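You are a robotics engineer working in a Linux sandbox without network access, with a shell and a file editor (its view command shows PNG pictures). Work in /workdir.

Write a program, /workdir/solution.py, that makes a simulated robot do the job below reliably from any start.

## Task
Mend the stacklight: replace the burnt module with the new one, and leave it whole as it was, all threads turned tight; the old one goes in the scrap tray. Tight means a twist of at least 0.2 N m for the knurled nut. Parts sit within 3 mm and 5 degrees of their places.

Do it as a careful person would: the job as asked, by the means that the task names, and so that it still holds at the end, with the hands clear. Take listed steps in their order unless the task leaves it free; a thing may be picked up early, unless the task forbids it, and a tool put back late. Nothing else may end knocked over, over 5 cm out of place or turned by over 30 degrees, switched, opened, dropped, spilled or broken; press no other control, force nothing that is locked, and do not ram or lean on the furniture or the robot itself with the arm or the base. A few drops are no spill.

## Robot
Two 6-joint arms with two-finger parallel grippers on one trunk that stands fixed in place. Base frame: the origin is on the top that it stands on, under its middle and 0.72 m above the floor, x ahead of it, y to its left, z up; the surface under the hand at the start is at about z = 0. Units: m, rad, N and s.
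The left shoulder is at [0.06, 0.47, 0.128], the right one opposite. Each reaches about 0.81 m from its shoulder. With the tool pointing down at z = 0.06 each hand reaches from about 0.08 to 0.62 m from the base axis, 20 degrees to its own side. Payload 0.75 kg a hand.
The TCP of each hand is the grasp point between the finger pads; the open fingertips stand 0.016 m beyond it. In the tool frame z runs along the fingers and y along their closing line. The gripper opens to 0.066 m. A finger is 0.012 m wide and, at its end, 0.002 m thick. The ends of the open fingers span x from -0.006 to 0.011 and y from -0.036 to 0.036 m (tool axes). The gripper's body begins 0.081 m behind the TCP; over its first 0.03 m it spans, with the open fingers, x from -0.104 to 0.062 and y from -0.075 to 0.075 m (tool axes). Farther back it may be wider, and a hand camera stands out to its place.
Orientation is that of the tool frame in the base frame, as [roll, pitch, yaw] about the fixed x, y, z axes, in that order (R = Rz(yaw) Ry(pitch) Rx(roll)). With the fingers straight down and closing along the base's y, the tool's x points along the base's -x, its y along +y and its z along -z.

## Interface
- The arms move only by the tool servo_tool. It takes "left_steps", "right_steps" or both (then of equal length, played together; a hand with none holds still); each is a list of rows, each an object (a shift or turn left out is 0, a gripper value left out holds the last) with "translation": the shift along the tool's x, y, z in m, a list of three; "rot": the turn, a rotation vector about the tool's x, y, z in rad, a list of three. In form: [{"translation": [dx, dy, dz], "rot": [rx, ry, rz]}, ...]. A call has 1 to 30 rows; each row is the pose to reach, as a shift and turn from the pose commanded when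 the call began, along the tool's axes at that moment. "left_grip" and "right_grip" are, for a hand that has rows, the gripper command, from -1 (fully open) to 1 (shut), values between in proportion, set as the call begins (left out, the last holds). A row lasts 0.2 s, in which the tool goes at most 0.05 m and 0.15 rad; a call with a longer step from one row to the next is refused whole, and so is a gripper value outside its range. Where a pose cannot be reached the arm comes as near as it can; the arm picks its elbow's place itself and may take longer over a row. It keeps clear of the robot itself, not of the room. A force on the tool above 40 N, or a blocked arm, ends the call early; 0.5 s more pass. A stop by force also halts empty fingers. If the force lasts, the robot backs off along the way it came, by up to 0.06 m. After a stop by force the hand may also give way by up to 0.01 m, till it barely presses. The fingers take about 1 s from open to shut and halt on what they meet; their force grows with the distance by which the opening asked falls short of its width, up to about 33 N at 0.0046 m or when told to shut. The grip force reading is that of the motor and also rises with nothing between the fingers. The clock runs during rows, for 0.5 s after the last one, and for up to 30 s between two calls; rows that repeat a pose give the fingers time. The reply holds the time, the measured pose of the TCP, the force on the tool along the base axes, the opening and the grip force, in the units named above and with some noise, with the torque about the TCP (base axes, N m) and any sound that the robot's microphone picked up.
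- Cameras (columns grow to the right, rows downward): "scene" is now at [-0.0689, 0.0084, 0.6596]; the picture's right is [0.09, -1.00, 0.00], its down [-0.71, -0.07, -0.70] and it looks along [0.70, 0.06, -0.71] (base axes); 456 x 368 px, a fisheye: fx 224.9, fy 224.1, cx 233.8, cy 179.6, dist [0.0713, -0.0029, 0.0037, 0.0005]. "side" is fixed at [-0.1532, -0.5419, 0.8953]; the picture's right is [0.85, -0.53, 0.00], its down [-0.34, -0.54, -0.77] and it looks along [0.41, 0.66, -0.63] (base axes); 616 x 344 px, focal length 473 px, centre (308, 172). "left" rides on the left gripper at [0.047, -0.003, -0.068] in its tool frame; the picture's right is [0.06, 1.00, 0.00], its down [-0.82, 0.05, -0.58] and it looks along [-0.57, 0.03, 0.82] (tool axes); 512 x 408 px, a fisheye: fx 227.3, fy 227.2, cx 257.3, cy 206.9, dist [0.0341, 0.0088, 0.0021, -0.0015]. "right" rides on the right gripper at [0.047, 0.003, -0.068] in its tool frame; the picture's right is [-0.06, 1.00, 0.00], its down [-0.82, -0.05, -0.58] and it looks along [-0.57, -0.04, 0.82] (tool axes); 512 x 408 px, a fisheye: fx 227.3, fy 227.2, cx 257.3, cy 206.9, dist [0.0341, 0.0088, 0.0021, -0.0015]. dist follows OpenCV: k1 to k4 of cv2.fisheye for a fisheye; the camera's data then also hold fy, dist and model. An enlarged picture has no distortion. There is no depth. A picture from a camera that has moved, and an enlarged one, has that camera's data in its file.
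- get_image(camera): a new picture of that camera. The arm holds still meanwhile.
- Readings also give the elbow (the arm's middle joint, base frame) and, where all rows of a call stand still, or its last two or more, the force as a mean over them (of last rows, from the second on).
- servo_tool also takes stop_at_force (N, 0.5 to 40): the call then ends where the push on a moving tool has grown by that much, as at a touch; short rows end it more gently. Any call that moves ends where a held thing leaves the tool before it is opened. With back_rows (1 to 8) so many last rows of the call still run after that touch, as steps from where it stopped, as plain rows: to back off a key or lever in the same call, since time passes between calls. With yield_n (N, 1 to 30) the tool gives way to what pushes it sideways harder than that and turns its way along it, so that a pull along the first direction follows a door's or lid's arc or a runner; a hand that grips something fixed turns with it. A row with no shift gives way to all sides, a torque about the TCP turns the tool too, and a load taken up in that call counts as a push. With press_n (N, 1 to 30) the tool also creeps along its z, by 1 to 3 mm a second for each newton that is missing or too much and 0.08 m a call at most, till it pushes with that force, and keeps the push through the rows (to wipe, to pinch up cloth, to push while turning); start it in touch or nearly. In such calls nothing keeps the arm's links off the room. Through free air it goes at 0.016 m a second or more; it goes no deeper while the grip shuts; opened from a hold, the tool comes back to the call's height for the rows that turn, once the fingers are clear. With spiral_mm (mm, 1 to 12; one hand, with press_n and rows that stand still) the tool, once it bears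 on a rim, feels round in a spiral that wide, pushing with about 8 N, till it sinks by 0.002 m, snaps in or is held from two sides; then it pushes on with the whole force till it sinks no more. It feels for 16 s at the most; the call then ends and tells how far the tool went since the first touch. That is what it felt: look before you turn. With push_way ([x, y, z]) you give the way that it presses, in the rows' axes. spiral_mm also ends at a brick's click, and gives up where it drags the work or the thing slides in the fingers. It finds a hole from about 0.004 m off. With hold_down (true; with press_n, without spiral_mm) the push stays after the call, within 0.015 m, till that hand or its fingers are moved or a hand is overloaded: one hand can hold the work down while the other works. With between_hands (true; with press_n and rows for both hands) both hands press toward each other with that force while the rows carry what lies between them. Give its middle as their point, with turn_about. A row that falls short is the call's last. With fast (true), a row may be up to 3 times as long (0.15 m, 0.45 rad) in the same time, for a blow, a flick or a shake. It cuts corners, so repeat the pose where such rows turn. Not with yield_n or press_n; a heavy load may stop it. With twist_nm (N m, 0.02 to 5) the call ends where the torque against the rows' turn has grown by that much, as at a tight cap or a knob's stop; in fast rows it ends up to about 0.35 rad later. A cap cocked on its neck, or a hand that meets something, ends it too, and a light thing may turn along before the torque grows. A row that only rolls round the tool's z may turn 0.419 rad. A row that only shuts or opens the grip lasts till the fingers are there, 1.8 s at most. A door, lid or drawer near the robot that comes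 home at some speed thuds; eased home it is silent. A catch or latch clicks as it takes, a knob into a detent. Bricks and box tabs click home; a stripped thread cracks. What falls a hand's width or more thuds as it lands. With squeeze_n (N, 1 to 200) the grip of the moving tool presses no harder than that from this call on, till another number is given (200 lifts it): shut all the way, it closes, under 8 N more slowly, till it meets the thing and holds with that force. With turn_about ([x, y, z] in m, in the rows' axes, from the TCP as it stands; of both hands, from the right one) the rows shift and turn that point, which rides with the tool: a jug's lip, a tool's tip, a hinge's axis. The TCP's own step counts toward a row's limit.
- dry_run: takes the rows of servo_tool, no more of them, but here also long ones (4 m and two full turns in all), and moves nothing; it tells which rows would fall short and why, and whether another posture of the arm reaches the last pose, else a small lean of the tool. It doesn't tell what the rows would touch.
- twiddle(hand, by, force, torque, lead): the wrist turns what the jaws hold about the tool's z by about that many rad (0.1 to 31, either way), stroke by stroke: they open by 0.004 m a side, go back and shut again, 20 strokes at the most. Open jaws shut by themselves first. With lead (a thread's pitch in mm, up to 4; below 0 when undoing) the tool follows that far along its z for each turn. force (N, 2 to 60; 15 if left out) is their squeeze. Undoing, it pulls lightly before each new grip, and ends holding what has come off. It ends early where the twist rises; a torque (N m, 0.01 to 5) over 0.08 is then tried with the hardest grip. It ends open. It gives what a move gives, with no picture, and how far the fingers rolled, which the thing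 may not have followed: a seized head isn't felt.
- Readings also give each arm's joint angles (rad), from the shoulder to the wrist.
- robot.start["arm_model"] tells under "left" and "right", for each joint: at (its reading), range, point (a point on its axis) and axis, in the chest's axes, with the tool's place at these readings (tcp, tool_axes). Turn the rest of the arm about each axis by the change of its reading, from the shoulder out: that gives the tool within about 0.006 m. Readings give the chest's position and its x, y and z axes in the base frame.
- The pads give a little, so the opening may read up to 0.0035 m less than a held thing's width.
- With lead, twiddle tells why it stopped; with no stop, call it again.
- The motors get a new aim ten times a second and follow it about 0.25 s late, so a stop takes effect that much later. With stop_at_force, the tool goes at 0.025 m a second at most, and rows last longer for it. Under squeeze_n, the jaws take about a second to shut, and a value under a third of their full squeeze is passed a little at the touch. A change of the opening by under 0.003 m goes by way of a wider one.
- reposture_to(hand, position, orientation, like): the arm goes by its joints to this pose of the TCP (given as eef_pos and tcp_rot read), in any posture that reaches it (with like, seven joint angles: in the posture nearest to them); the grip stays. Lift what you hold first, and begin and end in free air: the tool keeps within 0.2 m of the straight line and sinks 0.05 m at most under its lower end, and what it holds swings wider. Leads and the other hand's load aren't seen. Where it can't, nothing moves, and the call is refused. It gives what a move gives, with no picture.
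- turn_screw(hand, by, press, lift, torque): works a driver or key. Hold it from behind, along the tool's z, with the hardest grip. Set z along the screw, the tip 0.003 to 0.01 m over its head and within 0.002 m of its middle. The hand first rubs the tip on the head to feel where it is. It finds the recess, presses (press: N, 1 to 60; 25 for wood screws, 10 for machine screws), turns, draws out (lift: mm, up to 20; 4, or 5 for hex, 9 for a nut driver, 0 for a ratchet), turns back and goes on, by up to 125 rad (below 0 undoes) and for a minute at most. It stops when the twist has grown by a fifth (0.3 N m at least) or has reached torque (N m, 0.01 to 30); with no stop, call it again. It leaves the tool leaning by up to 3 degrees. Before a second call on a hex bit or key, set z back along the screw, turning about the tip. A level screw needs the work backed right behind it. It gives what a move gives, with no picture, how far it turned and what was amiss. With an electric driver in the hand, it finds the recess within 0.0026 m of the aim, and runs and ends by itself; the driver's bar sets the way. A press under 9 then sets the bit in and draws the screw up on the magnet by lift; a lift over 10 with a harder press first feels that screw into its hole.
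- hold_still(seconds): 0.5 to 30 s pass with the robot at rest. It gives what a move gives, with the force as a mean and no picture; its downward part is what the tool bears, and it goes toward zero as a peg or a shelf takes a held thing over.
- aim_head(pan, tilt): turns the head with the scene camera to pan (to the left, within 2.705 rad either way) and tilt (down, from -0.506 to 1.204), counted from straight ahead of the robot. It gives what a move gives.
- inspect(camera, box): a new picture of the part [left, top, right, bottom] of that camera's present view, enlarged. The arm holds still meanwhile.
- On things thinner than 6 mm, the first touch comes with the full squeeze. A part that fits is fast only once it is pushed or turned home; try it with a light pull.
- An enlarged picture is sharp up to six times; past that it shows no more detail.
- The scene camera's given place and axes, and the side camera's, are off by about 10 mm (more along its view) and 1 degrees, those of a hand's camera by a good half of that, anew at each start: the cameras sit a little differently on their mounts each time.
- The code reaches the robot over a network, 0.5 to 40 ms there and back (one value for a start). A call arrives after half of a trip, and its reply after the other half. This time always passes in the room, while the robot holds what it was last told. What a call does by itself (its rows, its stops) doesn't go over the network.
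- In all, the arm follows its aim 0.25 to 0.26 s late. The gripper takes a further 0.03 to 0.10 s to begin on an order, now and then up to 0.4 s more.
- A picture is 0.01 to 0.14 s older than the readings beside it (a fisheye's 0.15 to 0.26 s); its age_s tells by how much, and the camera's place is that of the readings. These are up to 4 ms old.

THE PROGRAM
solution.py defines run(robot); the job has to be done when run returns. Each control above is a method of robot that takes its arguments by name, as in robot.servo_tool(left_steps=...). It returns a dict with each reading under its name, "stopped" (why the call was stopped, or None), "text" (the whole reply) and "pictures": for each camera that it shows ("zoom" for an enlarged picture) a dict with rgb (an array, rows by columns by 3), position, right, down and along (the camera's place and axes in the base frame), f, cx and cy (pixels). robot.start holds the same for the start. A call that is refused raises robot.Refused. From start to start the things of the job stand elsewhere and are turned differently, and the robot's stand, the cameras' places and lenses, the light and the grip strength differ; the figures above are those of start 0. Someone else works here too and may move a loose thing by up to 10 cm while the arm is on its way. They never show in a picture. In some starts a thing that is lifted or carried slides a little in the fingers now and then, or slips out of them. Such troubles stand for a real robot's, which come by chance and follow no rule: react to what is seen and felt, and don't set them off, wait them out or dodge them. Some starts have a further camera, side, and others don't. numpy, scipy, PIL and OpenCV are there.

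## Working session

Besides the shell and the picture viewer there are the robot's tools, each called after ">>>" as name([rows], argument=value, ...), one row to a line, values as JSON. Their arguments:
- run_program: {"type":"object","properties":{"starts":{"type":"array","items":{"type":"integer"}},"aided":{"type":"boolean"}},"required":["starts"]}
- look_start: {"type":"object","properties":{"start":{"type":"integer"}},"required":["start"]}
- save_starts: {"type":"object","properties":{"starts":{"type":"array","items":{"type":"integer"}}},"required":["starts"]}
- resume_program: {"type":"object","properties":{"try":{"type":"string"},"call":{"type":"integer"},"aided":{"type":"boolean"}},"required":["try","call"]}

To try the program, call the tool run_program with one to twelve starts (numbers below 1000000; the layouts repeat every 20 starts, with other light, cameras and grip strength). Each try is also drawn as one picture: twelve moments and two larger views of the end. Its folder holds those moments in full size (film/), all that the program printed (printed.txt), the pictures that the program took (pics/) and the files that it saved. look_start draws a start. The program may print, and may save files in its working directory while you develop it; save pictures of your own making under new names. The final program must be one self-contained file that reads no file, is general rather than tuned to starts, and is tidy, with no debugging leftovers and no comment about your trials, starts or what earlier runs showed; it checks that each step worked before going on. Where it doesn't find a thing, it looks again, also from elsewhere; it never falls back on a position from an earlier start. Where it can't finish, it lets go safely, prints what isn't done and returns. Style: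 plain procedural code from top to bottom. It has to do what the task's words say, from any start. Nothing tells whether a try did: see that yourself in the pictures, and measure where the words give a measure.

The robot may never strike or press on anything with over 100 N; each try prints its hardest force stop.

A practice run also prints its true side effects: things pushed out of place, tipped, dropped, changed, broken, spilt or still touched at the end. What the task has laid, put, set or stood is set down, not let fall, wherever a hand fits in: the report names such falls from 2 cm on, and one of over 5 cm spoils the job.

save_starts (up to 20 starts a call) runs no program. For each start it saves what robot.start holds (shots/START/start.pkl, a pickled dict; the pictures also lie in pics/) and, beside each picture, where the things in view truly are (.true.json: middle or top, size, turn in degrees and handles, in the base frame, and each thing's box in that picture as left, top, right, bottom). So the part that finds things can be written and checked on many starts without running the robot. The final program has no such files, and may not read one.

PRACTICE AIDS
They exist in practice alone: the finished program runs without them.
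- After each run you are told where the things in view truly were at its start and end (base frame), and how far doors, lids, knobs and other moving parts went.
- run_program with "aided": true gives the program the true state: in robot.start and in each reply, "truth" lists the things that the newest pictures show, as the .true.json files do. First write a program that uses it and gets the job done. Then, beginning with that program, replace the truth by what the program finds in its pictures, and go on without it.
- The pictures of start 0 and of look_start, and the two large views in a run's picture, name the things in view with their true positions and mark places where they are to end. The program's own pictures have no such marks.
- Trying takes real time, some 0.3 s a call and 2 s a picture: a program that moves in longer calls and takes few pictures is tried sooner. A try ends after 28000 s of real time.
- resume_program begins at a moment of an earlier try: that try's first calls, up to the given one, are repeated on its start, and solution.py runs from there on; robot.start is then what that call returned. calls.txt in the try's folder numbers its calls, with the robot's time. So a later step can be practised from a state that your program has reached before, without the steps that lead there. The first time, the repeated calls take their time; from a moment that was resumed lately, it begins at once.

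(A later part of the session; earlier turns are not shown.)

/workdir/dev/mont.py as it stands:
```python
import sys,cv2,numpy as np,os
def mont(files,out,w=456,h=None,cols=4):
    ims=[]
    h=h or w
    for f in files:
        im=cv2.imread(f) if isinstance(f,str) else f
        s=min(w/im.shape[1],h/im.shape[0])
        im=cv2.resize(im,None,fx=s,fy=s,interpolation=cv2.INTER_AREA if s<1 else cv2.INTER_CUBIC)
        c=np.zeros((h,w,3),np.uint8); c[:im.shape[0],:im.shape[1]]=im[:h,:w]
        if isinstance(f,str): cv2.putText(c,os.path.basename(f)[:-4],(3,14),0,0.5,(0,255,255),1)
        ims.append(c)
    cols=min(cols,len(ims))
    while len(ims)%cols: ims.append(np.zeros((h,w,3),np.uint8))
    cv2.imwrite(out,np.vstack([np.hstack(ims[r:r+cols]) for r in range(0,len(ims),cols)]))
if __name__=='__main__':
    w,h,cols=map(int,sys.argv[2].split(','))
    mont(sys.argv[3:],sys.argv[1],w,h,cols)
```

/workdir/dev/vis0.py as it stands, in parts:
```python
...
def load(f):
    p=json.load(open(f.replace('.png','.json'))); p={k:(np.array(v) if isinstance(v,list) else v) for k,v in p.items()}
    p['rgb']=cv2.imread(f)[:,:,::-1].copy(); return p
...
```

```bash
cd /workdir && cat > dev/v1.py <<'E'
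import numpy as np, cv2
from scipy.spatial.transform import Rotation
from scipy.optimize import least_squares
from scipy.ndimage import maximum_filter
np.set_printoptions(precision=4,suppress=True,linewidth=170)
UP=np.array([0,0,1.])
def turn(v): return Rotation.from_rotvec(v).as_matrix()
def unit(v): return v/np.linalg.norm(v,axis=-1,keepdims=True)
def pixels(pic,points):
    d=points-pic['position']; x,y,z=d@pic['right'],d@pic['down'],d@pic['along']
    if pic.get('model')=='fisheye':
        r=np.hypot(x,y); th=np.arctan2(r,z); k=pic['dist']
        s=th*(1+k[0]*th**2+k[1]*th**4+k[2]*th**6+k[3]*th**8)/np.maximum(r,1e-9)
    else: s=1/np.maximum(z,1e-3)
    return np.stack([pic['cx']+pic['f']*x*s,pic['cy']+pic.get('fy',pic['f'])*y*s],-1)-0.5
def sample(image,uv):
    uv=uv.astype(np.float32); return cv2.remap(image,uv[...,0],uv[...,1],cv2.INTER_LINEAR)
def tones(pic):
    if 'tones' not in pic: pic['tones']=cv2.GaussianBlur(np.sqrt(pic['rgb'].astype(np.float32))*16,(0,0),1.0)
    return pic['tones']
def normals(pic,P,T):
    u=pixels(pic,P); t=unit(pixels(pic,P+T*1e-4)-u); return u,np.stack([t[...,1],-t[...,0]],-1)
def inside(pic,u,m=3):
    H,W=pic['rgb'].shape[:2]; return (u[...,0]>m)&(u[...,0]<W-m)&(u[...,1]>m)&(u[...,1]<H-m)
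def search(pic,P,T,span,step,keep=4):
    """shifts of the outline that lie best on edges"""
    centre=P.mean(0); blur=0.6*step*pic['f']/np.linalg.norm(centre-pic['position'])
    gy,gx=np.gradient(tones(pic),axis=(0,1))
    xx,yy,xy=(gx*gx).sum(2),(gy*gy).sum(2),(gx*gy).sum(2)
    e=np.sqrt(xx+yy); k=1/np.maximum(e,1e-3)/(e+5)
    field=cv2.GaussianBlur(np.dstack([(xx-yy)*k,2*xy*k]),(0,0),max(blur,0.7))
    axes=[np.arange(-np.ceil(s/d),np.ceil(s/d)+1)*d for s,d in zip(span,(step,step,1.5*step))]
    grid=np.stack(np.meshgrid(*axes,indexing='ij'),-1); flat=grid.reshape(-1,3); score=np.zeros(len(flat))
    _,n=normals(pic,P,T); way=np.c_[n[:,0]**2-n[:,1]**2,2*n[:,0]*n[:,1]]
    for i in range(0,len(flat),4000):
        score[i:i+4000]=(sample(field,pixels(pic,flat[i:i+4000,None]+P))*way).sum((1,2))
    score=score.reshape(grid.shape[:3]); peak=score==maximum_filter(score,3)
    return grid[peak][np.argsort(-score[peak])[:keep]]
def refine(pic,outline,c,R,tilt,reaches):
    for reach in reaches:
        P,T=outline(c,R); u,n=normals(pic,c+P@R.T,T@R.T); ok=inside(pic,u)
        if ok.sum()<20: return c,R,0.
        P,u,n=P[ok],u[ok],n[ok]
        s=np.arange(-reach-1.5,reach+1.6,0.5); v=sample(tones(pic),u[:,None]+s[:,None]*n[:,None])
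        g=np.linalg.norm(v[:,4:]-v[:,:-4],axis=2)/2; s=s[2:-2]
        crest=(g[:,1:-1]>=g[:,2:])&(g[:,1:-1]>=g[:,:-2])
        k=1+np.argmax(crest*np.minimum(g[:,1:-1],12)**.5*np.exp(-(s[1:-1]/reach)**2),1); i=np.arange(len(k))
        a,b,d=g[i,k-1],g[i,k],g[i,k+1]
        off=s[k]+0.25*np.clip((a-d)/np.minimum(a-2*b+d,-1e-6),-1,1); weight=np.clip((b-1.0)/3,0,1)*crest.any(1)
        goal=u+off[:,None]*n
        def miss(x):
            return np.r_[weight*((pixels(pic,c+x[:3]+P@(turn([x[3],x[4],0])@R).T)-goal)*n).sum(1),x[:3]/0.01,x[3:]/tilt]
        x=least_squares(miss,np.zeros(5),loss='cauchy',f_scale=max(0.5,reach/5),x_scale=[1e-3]*3+[1e-2]*2,max_nfev=15).x
        res=miss(x)[:len(P)]
        c,R=c+x[:3],turn([x[3],x[4],0])@R
    return c,R,float(np.sum(weight*(np.abs(res)<1.2*np.maximum(weight,1e-6)))/len(ok))
def finger_outline(c=None,R=None,width=0.0663):
    P,T=[],[]
    for side in (-1,1):
        near=np.array([0.0083,side*width/2,0.016]); far=near-[0.010,0,-0.0002]
        for a,d,lo,hi in ((near,unit(far-near),0.0015,0.0085),(far,np.array([-0.37,side*0.104,-1]),0.002,0.02),(near+[0,side*0.0018,0],np.array([0.19,side*0.46,-1]),0.002,0.02)):
            P+=[a+d*s for s in np.linspace(lo,hi,14)]; T+=[d]*14
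    return np.array(P),np.array(T)
def rings(pic,circles,count=72):
    def outline(c,R):
        eye=(pic['position']-c)@R; P,T=[],[]
        for r,z in circles:
            a=np.linspace(0,2*np.pi,int(count*np.sqrt(r/0.027)),endpoint=False); o=np.c_[np.cos(a),np.sin(a),0*a]
            p=o*r+[0,0,z]
            if z<0:
                d=(eye-p)[:,:2]; t=np.clip(-(p[:,:2]*d).sum(1)/(d*d).sum(1),0.002,-z/(eye[2]-z))
                seen=np.linalg.norm(p[:,:2]+t[:,None]*d,axis=1)>min(r,0.028)+2e-5
                p,o=p[seen],o[seen]
            P.append(p); T.append(np.cross(UP,o))
        return np.vstack(P),np.vstack(T)
    return outline
def locate(pic,outline,c,R,span,step,tilt):
    P,T=outline(c,R)
    fits=[refine(pic,outline,c+d,R,tilt,(7,4,2.5,2)) for d in search(pic,c+P@R.T,T@R.T,span,step)]
    return max(fits,key=lambda f:f[2])
def overlay(pic,outline,c,R,im=None):
    im=pic['rgb'][:,:,::-1].copy() if im is None else im
    for u in pixels(pic,c+outline(c,R)[0]@R.T):
        if np.all(np.abs(u)<5000): cv2.circle(im,tuple(np.round(u*16).astype(int)),16,(255,0,255),-1,cv2.LINE_AA,4)
    return im
E
cat > dev/t6.py <<'E'
from v1 import *
import pickle,time
from mont import mont
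for run,st in (('runs/004_start0',[0.266,0.14,0]),('runs/004_start8',[0.316,0.24,0])):
    log=pickle.load(open(run+'/log.pkl','rb')); ims=[]
    for i,(tag,p,rd) in enumerate(log):
        tp=np.array(rd['left_eef_pos']); tR=Rotation.from_euler('xyz',rd['left_tcp_rot']).as_matrix()
        if i<2:
            t=time.time()
            c,R,q=locate(p,lambda c,R:finger_outline(width=rd['left_grip_width']+0.0003),tp,tR,(0.014,)*3,0.0015,1e-4); 
            print(tag,rd['left_grip_width'],tR.T@(c-tp)*1e3,q,time.time()-t)
            if i==0: off=tR.T@(c-tp)
            ims.append(overlay(p,lambda c,R:finger_outline(width=rd['left_grip_width']),c,R)); continue
        p['position']=p['position']-tR@off
        o=rings(p,[(0.027,0),(0.042,-0.196)])
        t=time.time();c,R,q=locate(p,o,st+UP*0.199,np.eye(3),(0.02,0.02,0.012),0.002,0.05)
        e=c-st-UP*0.199
        print(f'{tag:14s} base',e*1e3,'tool',tR.T@e*1e3,'axis',np.degrees(R[:2,2]).round(2),round(q,2),round(time.time()-t,2)); ims.append(overlay(p,o,c,R))
mont(ims[:8],'dev/m.png',400,400,4)
E
python3 dev/t6.py
```

```text
fingers 0.0663 [ 4.8102 -1.463   2.7087] 0.9047619104385376 0.5449373722076416
rfingers 0.0663 [ 14.8665 -15.127   15.755 ] 0.0 0.17105603218078613
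roll0          base [-0.4881 -1.0748 -0.8055] tool [-0.652  -0.98    0.8103] axis [-0.07 -0.22] 0.88 0.55
roll-40        base [-1.7458 -0.8441  0.7279] tool [-1.0807 -1.6089 -0.7305] axis [0.06 0.09] 0.95 0.47
roll-80        base [-1.8053 -0.3804  0.8191] tool [-1.5986 -0.9223 -0.8176] axis [0.13 0.17] 0.86 0.41
roll-120       base [-2.0504  0.1079 -0.0713] tool [-2.0457 -0.1797  0.0627] axis [-0.32  0.22] 0.89 0.45
roll-40        base [-1.3924 -0.6109  0.6692] tool [-0.7924 -1.298  -0.6687] axis [0.06 0.09] 0.96 0.56
roll0          base [-1.2837 -0.7349  0.2909] tool [ 0.061  -1.4778 -0.2914] axis [0.14 0.04] 0.93 0.54
roll40         base [-1.7647 -0.1116  2.0481] tool [ 1.6571 -0.6415 -2.0405] axis [-0.12  0.07] 0.77 0.51
roll80         base [-0.5974  0.4668  0.8784] tool [ 0.3775  0.6497 -0.8841] axis [-0.1   0.13] 0.98 0.49
roll120        base [-1.0223  0.4285  0.4414] tool [ 0.0955  1.1046 -0.4408] axis [0.31 0.09] 0.94 0.57
roll0          base [-1.1343 -0.5933  0.3108] tool [ 0.0941 -1.2769 -0.3094] axis [0.11 0.01] 0.94 0.51
from[1, 0, 0]  base [-1.1464 -0.0548 -0.1585] tool [ 0.5571 -1.0019  0.1679] axis [ 0.16 -0.04] 0.95 0.41
from[-1, 0, 0] base [-1.9085  0.2513  2.8953] tool [ 1.179  -1.4823 -2.9157] axis [-0.2   0.33] 0.72 0.43
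from[0, 1, 0]  base [-1.787   0.248   2.8215] tool [ 1.1709 -1.3832 -2.8163] axis [-0.2   0.31] 0.7 0.39
from[0, -1, 0] base [-1.0269 -0.4164  0.5584] tool [ 0.1864 -1.0927 -0.5576] axis [0.12 0.05] 0.95 0.4
from[0, 0, 1]  base [-1.1752 -0.7069  0.0389] tool [ 0.0257 -1.3711 -0.0411] axis [0.1  0.03] 0.95 0.52
from[0, 0, -0.7] base [-1.0812 -0.8589  2.0662] tool [-0.1586 -1.3725 -2.0658] axis [0.05 0.13] 0.91 0.4
z0.29          base [-1.8547  0.5458  2.5888] tool [ 1.435  -1.2882 -2.5925] axis [-0.15  0.3 ] 0.76 0.38
z0.32          base [-1.1845 -0.124   0.709 ] tool [ 0.5244 -1.0697 -0.7084] axis [0.1  0.05] 0.94 0.31
fingers 0.0659 [  7.506    1.3833 -10.6913] 0.75 0.3483126163482666
rfingers 0.0659 [ 14.8983 -15.1111  15.7404] 0.0 0.09446144104003906
roll0          base [-2.9489 -3.709  -2.2578] tool [-0.304  -4.7332  2.2481] axis [0.55 0.84] 0.73 0.46
roll-40        base [-3.4701 -5.4597 -3.164 ] tool [-4.9106 -4.1925  3.1889] axis [0.94 1.5 ] 0.81 0.47
roll-80        base [-4.5947 -5.1987 -2.8274] tool [-6.8495 -1.1525  2.8084] axis [0.61 1.29] 0.83 0.33
roll-120       base [-5.305  -4.3357 -2.9955] tool [-6.3837  2.4676  3.0122] axis [0.68 1.07] 0.81 0.35
roll-40        base [-3.4055 -4.3465 -1.9525] tool [-3.8437 -3.9688  1.9435] axis [0.43 0.5 ] 0.69 0.33
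roll0          base [-2.9744 -3.8659 -2.2488] tool [-0.3664 -4.8587  2.2603] axis [0.57 0.99] 0.73 0.32
roll40         base [-2.5197 -3.5985 -1.8092] tool [ 2.3883 -3.6863  1.8105] axis [0.12 0.72] 0.71 0.35
roll80         base [-4.2065 -3.5851  0.5028] tool [ 5.5233 -0.2286 -0.4914] axis [-0.21  0.6 ] 0.56 0.36
roll120        base [-4.0947 -3.9104  0.4625] tool [ 4.6531  3.2253 -0.4676] axis [0.19 0.27] 0.58 0.33
roll0          base [-4.0168 -7.3472 -4.2346] tool [-1.9527 -8.1535  4.2138] axis [0.   0.61] 0.49 0.36
from[1, 0, 0]  base [-3.0424 -3.6814 -2.9024] tool [-0.2158 -4.7672  2.9085] axis [0.59 1.1 ] 0.75 0.39
from[-1, 0, 0] base [-2.2345 -6.7306 -6.802 ] tool [-2.8064 -6.4902  6.8236] axis [0.4  1.15] 0.55 0.32
from[0, 1, 0]  base [-3.3931 -4.0538 -0.6268] tool [-0.1833 -5.2823  0.6353] axis [0.08 0.64] 0.48 0.29
from[0, -1, 0] base [-3.1178 -4.0653 -2.3797] tool [-0.3955 -5.1191  2.3554] axis [0.52 1.16] 0.77 0.3
from[0, 0, 1]  base [-3.2385 -3.8809 -3.8954] tool [-0.2065 -5.0437  3.9041] axis [0.59 0.5 ] 0.7 0.42
from[0, 0, -0.7] base [-3.0872 -4.0034 -2.1572] tool [-0.393  -5.0387  2.1607] axis [0.44 1.01] 0.6 0.41
z0.29          base [-2.9517 -5.3439 -2.1907] tool [-1.3717 -5.9521  2.1817] axis [0.43 0.47] 0.71 0.34
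z0.32          base [-3.0389 -6.0821 -1.9333] tool [-1.8404 -6.5499  1.9173] axis [0.25 1.46] 0.91 0.36
```

```bash
cd /workdir && cat > dev/t7.py <<'E'
from v1 import *
import pickle
from mont import mont
log=pickle.load(open('runs/004_start8/log.pkl','rb')); l2=pickle.load(open('runs/008_start0/log.pkl','rb'))
ims=[log[i][1]['rgb'][:,:,::-1] for i in (0,2,9)]+[l2[i][1]['rgb'][:,:,::-1] for i in (0,4,5)]
ims=[(255*(i/255.)**0.7).astype(np.uint8) for i in ims]
mont(ims,'dev/m.png',640,640,3)
E
python3 dev/t7.py
```

```text
(no output)
```

View /workdir/dev/m.png

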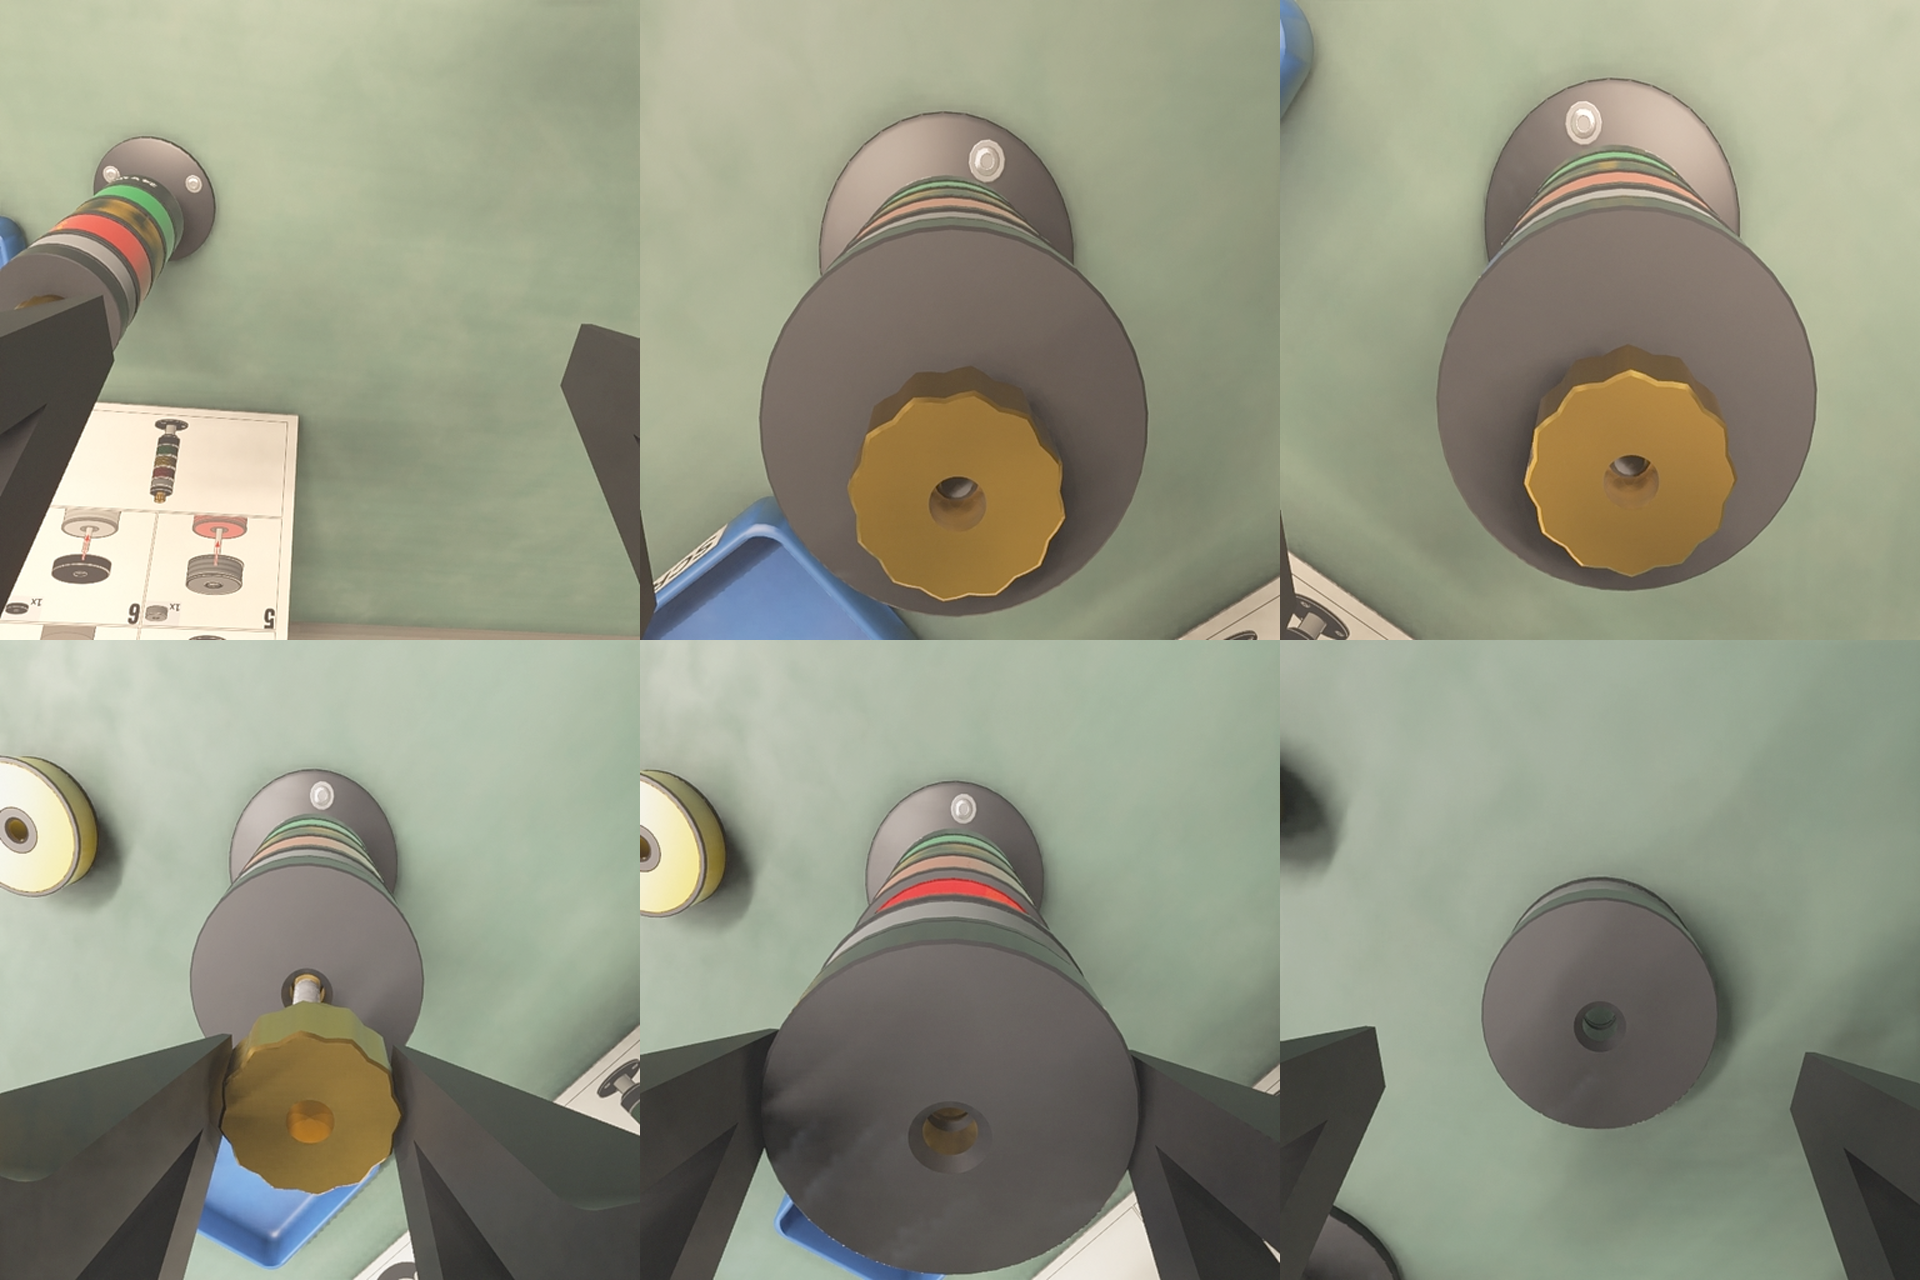

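```bash
cd /workdir && cat > dev/t8.py <<'E'
from v1 import *
import pickle
from mont import mont
log=pickle.load(open('runs/008_start0/log.pkl','rb')); off=np.array([4.81,-1.46,2.71])*1e-3
def prep(i):
    tag,p,rd=log[i]; tp=np.array(rd['left_eef_pos']); tR=Rotation.from_euler('xyz',rd['left_tcp_rot']).as_matrix()
    p['position']=p['position']-tR@off; return tag,p,tp,tR
def polar(p,c,R,rmax=0.03):
    r=np.arange(0,rmax,0.0001); a=np.linspace(0,2*np.pi,360,endpoint=False)
    P=np.stack([np.cos(a)[:,None]*r,np.sin(a)[:,None]*r,0*a[:,None]*r],-1)
    return sample(p['rgb'],pixels(p,c+P@R.T))
def wall(p,c,R,h=0.04):
    e=(p['position']-c)@R; a=np.arctan2(e[1],e[0])+np.linspace(-0.7,0.7,120); z=np.arange(0.003,-h,-0.0001)
    P=np.stack([0.027*np.cos(a)[:,None]+0*z,0.027*np.sin(a)[:,None]+0*z,0*a[:,None]+z],-1)
    return sample(p['rgb'],pixels(p,c+P@R.T))
def peaks(img,scale,o=0):
    m=np.median(np.sqrt(img.astype(float))*16,0); g=np.linalg.norm(m[2:]-m[:-2],axis=1); k=[i for i in range(3,len(g)-3) if g[i]==g[i-3:i+4].max() and g[i]>2.5]
    return [(round(o+(i+1)*scale,1),int(g[i])) for i in k]
ims=[]
for i,z in ((7,0.166),(11,0.166),(15,0.134),(14,0.134),(18,0.102),(12,None),(16,None),(13,0.032),(3,0.199),(4,None)):
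    tag,p,tp,tR=prep(i)
    o=rings(p,[(0.025,0),(0.009,0)] if i>5 else [(0.027,0),(0.006,0)])
    c0=np.array([0.266,0.14,z]) if z and z>0.05 else tp*[1,1,0]+UP*z if z else tp-UP*0.003
    c,R,q=locate(p,o,c0,np.eye(3),(0.015,0.015,0.012),0.0015,0.03)
    print(tag,c,np.degrees(R[:2,2]).round(2),round(q,2),'radii',peaks(polar(p,c,R),0.1),'wall',peaks(wall(p,c,R),-0.1,3))
    ims.append(np.vstack([cv2.resize(polar(p,c,R),(430,360)),wall(p,c,R)])[:,:,::-1].copy())
mont(ims,'dev/m.png',380,420,5)
E
python3 dev/t8.py
```

```text
buzzer_at [0.2651 0.1393 0.1672] [ 1.02 -0.69] 0.91 radii [(2.0, 4), (3.4, 15), (3.8, 18), (4.5, 3), (5.2, 27), (8.9, 58), (24.9, 34), (26.9, 40)] wall [(2.5, 6), (1.6, 5), (-0.5, 4), (-1.0, 5), (-2.7, 10), (-21.0, 10), (-21.8, 8), (-22.2, 8), (-24.5, 2), (-25.8, 5), (-29.6, 4), (-30.1, 4), (-30.7, 3)]
red_at [0.2661 0.1384 0.1659] [-0.83 -0.04] 0.65 radii [(2.1, 3), (2.7, 4), (3.1, 3), (3.7, 18), (4.1, 15), (4.5, 6), (5.1, 15), (8.9, 50), (17.9, 2), (25.1, 44), (26.6, 3), (27.7, 31), (28.7, 3)] wall [(1.3, 4), (-3.2, 17), (-4.9, 2), (-27.9, 15), (-31.6, 2), (-32.6, 4), (-35.0, 3), (-36.1, 3), (-39.4, 2)]
burnt_at [0.2659 0.1399 0.1336] [-0.55  1.15] 0.82 radii [(0.8, 2), (2.3, 3), (4.2, 15), (5.0, 17), (8.9, 28), (9.8, 2), (24.5, 30), (25.0, 19), (26.2, 11), (27.1, 30)] wall [(2.2, 6), (-0.5, 2), (-0.9, 3), (-3.3, 3), (-3.7, 3), (-4.1, 3), (-29.7, 3), (-30.5, 4), (-30.9, 4), (-31.5, 5), (-32.2, 4), (-36.4, 2), (-37.6, 3), (-38.1, 2)]
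burnt_high [0.2656 0.1401 0.1368] [-0.26  0.55] 0.8 radii [(3.7, 13), (5.1, 29), (8.4, 31), (8.9, 42), (24.3, 38), (24.8, 25), (26.1, 10), (26.7, 26), (28.9, 2)] wall [(1.7, 2), (-21.1, 2), (-21.6, 2), (-22.9, 2), (-24.5, 2), (-35.1, 2), (-36.3, 2), (-37.2, 2), (-38.0, 2), (-38.6, 2), (-39.5, 2)]
green_high [0.265  0.1394 0.1001] [-0.35 -0.91] 0.93 radii [(3.0, 13), (3.6, 19), (4.2, 5), (5.0, 28), (8.5, 23), (9.0, 34), (24.9, 24), (25.5, 17), (26.8, 13), (27.4, 26), (28.6, 10), (29.5, 3)] wall [(2.3, 3), (-3.5, 4), (-4.6, 3), (-5.2, 4), (-5.8, 3), (-6.4, 3), (-20.6, 2), (-22.0, 3), (-22.9, 3), (-23.7, 3), (-24.3, 3), (-24.9, 3)]
red_held [0.2663 0.1391 0.2596] [ 0.09 -0.52] 0.8 radii [(1.3, 2), (2.1, 5), (2.7, 5), (3.1, 4), (3.8, 5), (4.7, 12), (5.2, 11), (9.0, 66), (24.6, 49), (26.6, 15), (27.0, 19), (27.5, 6), (28.2, 4), (29.1, 5), (29.5, 2)] wall [(1.6, 5), (-2.7, 17), (-25.3, 2), (-26.8, 14), (-27.8, 6), (-31.1, 3), (-32.0, 4), (-33.5, 7), (-33.9, 7)]
burnt_held [0.2648 0.1404 0.2637] [-0.79  2.04] 0.74 radii [(1.7, 6), (2.7, 7), (3.5, 4), (4.0, 3), (5.1, 10), (8.4, 17), (8.9, 39), (23.2, 4), (24.2, 21), (24.9, 19), (25.9, 6), (26.4, 7), (27.0, 29), (28.0, 7), (29.2, 9)] wall [(-2.4, 6), (-35.1, 3), (-35.5, 2), (-36.6, 4), (-37.1, 5)]
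red_table [0.3804 0.3379 0.0326] [ 0.95 -0.43] 0.98 radii [(1.1, 3), (3.6, 4), (4.3, 3), (5.1, 18), (9.0, 47), (24.7, 24), (25.2, 29), (26.6, 11), (27.2, 33), (29.3, 2)] wall [(1.9, 5), (-0.9, 3), (-2.3, 6), (-2.7, 6), (-3.4, 4), (-19.9, 2), (-21.1, 4), (-21.9, 4), (-22.4, 5), (-23.1, 4), (-24.4, 3), (-27.4, 6), (-28.1, 6), (-28.6, 5), (-29.7, 4), (-30.2, 4)]
cover_at [0.2656 0.1393 0.1988] [ 0.38 -0.73] 0.9 radii [(0.9, 3), (1.4, 3), (2.2, 4), (3.0, 20), (3.9, 13), (4.6, 24), (5.5, 6), (6.1, 13), (27.2, 50)] wall [(-0.2, 6), (-2.7, 4), (-12.3, 6), (-13.3, 2), (-13.8, 2), (-14.3, 3), (-15.2, 13), (-24.6, 2), (-25.2, 7), (-25.9, 11), (-27.1, 3), (-28.0, 3), (-30.2, 3), (-31.0, 6), (-31.5, 5), (-32.6, 3), (-33.8, 3), (-35.1, 8), (-36.0, 7), (-37.0, 3)]
cover_held [0.2656 0.14   0.2423] [ 0.25 -0.09] 0.91 radii [(2.5, 3), (3.6, 3), (4.4, 5), (5.1, 5), (6.1, 16), (26.8, 16), (27.5, 21), (28.5, 4), (29.5, 8)] wall [(0.0, 5), (-0.5, 5), (-2.6, 3), (-13.5, 5), (-15.6, 4), (-16.5, 9), (-17.3, 7), (-28.5, 11), (-33.2, 2), (-34.4, 6), (-34.8, 6), (-35.7, 5), (-36.8, 4), (-37.4, 4), (-38.5, 2)]
```

```bash
cd /workdir && cat > dev/t9.py <<'E'
from v1 import *
import pickle
from mont import mont
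ims=[]
X,Y=np.meshgrid(np.arange(-0.05,0.7,0.004),np.arange(-0.55,0.55,0.004),indexing='ij'); G=np.dstack([X,Y,0*X])
for s in range(20):
    p=pickle.load(open(f'shots/{s}/start.pkl','rb'))['pictures']['scene']; p={k:(np.array(v) if isinstance(v,list) else v) for k,v in p.items()}
    L=np.log(cv2.GaussianBlur(p['rgb'].astype(np.float32),(0,0),0.7)+8); F=np.dstack([L[...,0]-L[...,1],L[...,2]-L[...,1],L.max(2)])
    top=sample(F,pixels(p,G))[(X>0.05)&(X<0.4)&(abs(Y)<0.35)]
    med=np.median(top,0); print(s,med.round(2),np.percentile(top[:,0],[10,30,70]).round(2),np.percentile(top[:,2],[10,30,70,90]).round(2))
    r,b,v=(F-med+[-0.16,-0.16,0]).transpose(2,0,1)
    o=np.zeros(p['rgb'].shape,np.uint8)+60
    mat=(abs(r+0.17)<0.1)&(abs(b+0.16)<0.15)&(v>-1.0)
    o[mat]=(130,170,130); o[~mat&(v>0.1)&(abs(r)<0.15)&(b>-0.3)&(b<0.1)]=255
    o[(r>0.6)&(b>-0.5)]=(0,0,255); o[(r<-0.45)&(b<-0.2)]=(0,255,0); o[(b<-0.6)&(r>-0.1)&(r<0.2)&(v>-0.1)]=(0,255,255); o[(b>0.2)&(r<-0.2)]=(255,0,0); o[(b<-0.55)&(r>0.2)&(r<0.6)]=(0,120,255)
    if s in (0,1,3,9,11,15,8,16): ims.append(o)
mont(ims,'dev/m.png',456,368,4)
E
python3 dev/t9.py
```

```text
0 [-0.11 -0.16  5.07] [-0.14 -0.12 -0.1 ] [4.86 5.01 5.11 5.15]
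1 [-0.1  -0.18  5.08] [-0.13 -0.12 -0.09] [4.87 5.04 5.11 5.16]
2 [-0.09 -0.22  5.13] [-0.11 -0.1  -0.08] [4.94 5.08 5.16 5.19]
3 [-0.16 -0.16  5.03] [-0.18 -0.16 -0.14] [4.8  4.97 5.05 5.1 ]
4 [-0.11 -0.19  5.17] [-0.13 -0.11 -0.1 ] [4.99 5.13 5.21 5.25]
5 [-0.14 -0.18  5.17] [-0.17 -0.15 -0.13] [4.88 5.11 5.2  5.24]
6 [-0.11 -0.2   4.95] [-0.14 -0.12 -0.1 ] [4.75 4.91 4.98 5.01]
7 [-0.12 -0.19  4.98] [-0.14 -0.13 -0.11] [4.78 4.93 5.02 5.06]
8 [-0.1  -0.21  5.2 ] [-0.13 -0.11 -0.09] [5.01 5.16 5.22 5.25]
9 [-0.14 -0.18  5.05] [-0.16 -0.15 -0.13] [4.85 5.01 5.07 5.12]
10 [-0.09 -0.21  5.25] [-0.11 -0.1  -0.08] [5.1  5.22 5.28 5.31]
11 [-0.09 -0.18  4.94] [-0.12 -0.1  -0.08] [4.27 4.87 4.99 5.03]
12 [-0.14 -0.18  4.98] [-0.16 -0.15 -0.13] [4.78 4.93 5.02 5.06]
13 [-0.09 -0.21  5.23] [-0.11 -0.1  -0.08] [5.1  5.19 5.25 5.28]
14 [-0.1  -0.19  5.18] [-0.13 -0.11 -0.09] [4.96 5.13 5.23 5.28]
15 [-0.11 -0.2   5.02] [-0.14 -0.12 -0.1 ] [4.76 4.96 5.05 5.08]
16 [-0.15 -0.18  5.12] [-0.17 -0.16 -0.14] [4.95 5.08 5.14 5.17]
17 [-0.14 -0.19  5.18] [-0.16 -0.15 -0.13] [4.98 5.13 5.21 5.25]
18 [-0.17 -0.17  5.12] [-0.19 -0.18 -0.16] [4.93 5.07 5.15 5.19]
19 [-0.14 -0.18  5.04] [-0.16 -0.15 -0.13] [4.81 4.98 5.08 5.12]
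```

View /workdir/dev/m.png

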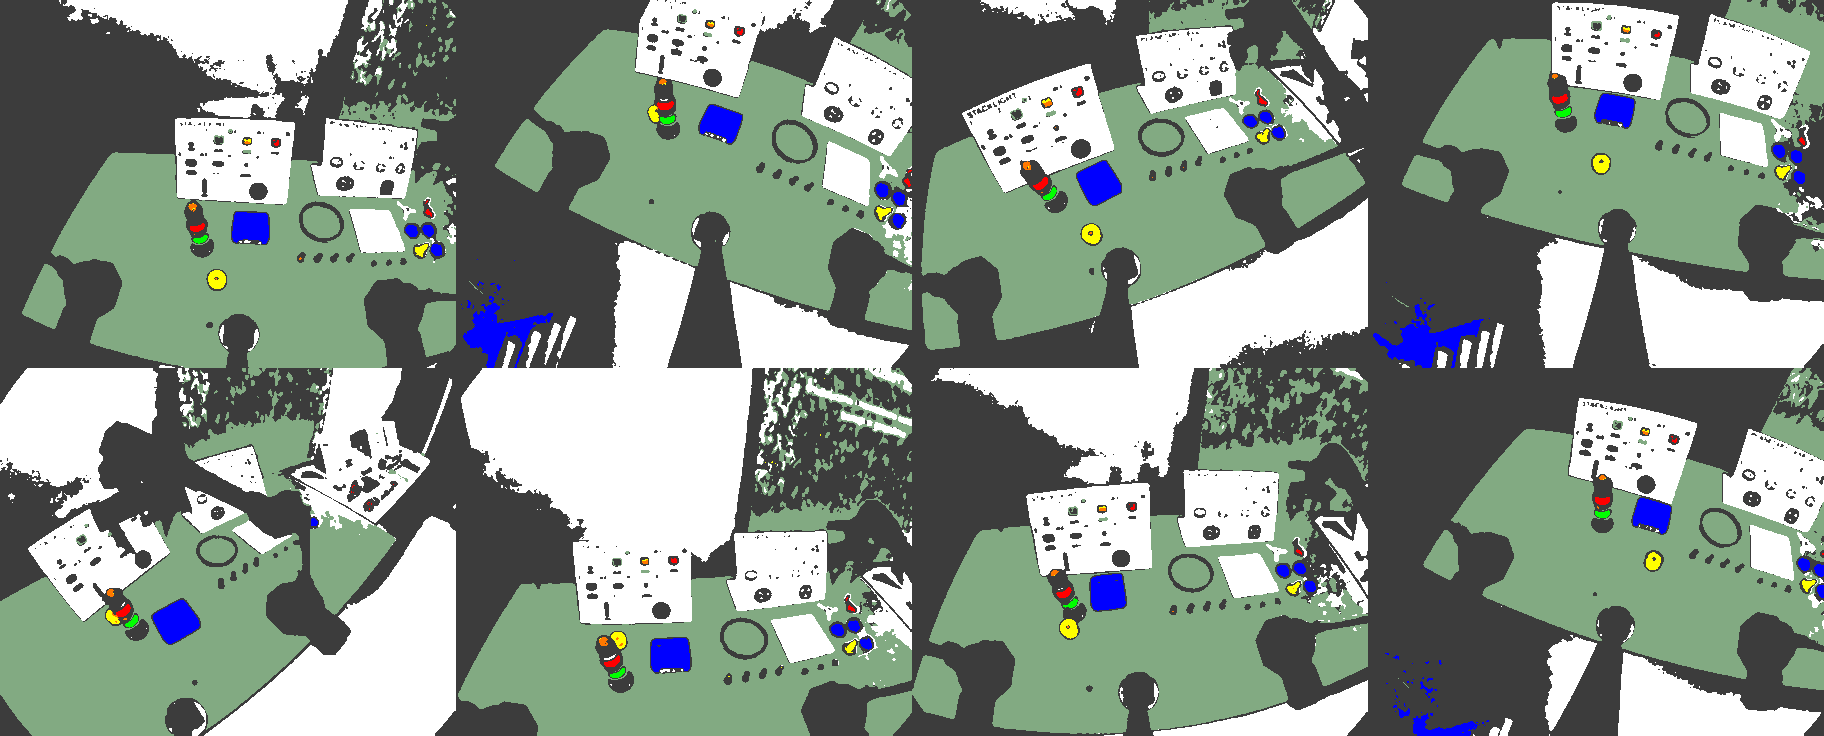

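```bash
cd /workdir && ls runs/002_start0/pics | head -20; python3 - <<'E'
import pickle,cv2,sys
sys.path.insert(0,'dev')
from mont import mont
l=pickle.load(open('runs/008_start0/log.pkl','rb'))
a=cv2.imread('start0/pics/000_side.png'); b=cv2.imread('start0/pics/000_scene.png'); c=cv2.imread('start0/pics/000_left.png')
s=cv2.imread('shots/9/pics/000_scene.png')
ims=[a,b,c,l[19][1]['rgb'][:,:,::-1],(255*(s[30:200,40:250]/255.)**0.6).astype('uint8'),(255*(cv2.imread('shots/0/pics/000_side.png')[0:200,100:420]/255.)**0.6).astype('uint8')]
mont(ims,'dev/m.png',620,460,3)
E
```

```text
000_left.json
000_left.png
000_right.json
000_right.png
000_scene.json
000_scene.png
000_side.json
000_side.png
001_zoom.json
001_zoom.png
002_zoom.json
002_zoom.png
003_zoom.json
003_zoom.png
004_zoom.json
004_zoom.png
005_zoom.json
005_zoom.png
006_zoom.json
006_zoom.png
```

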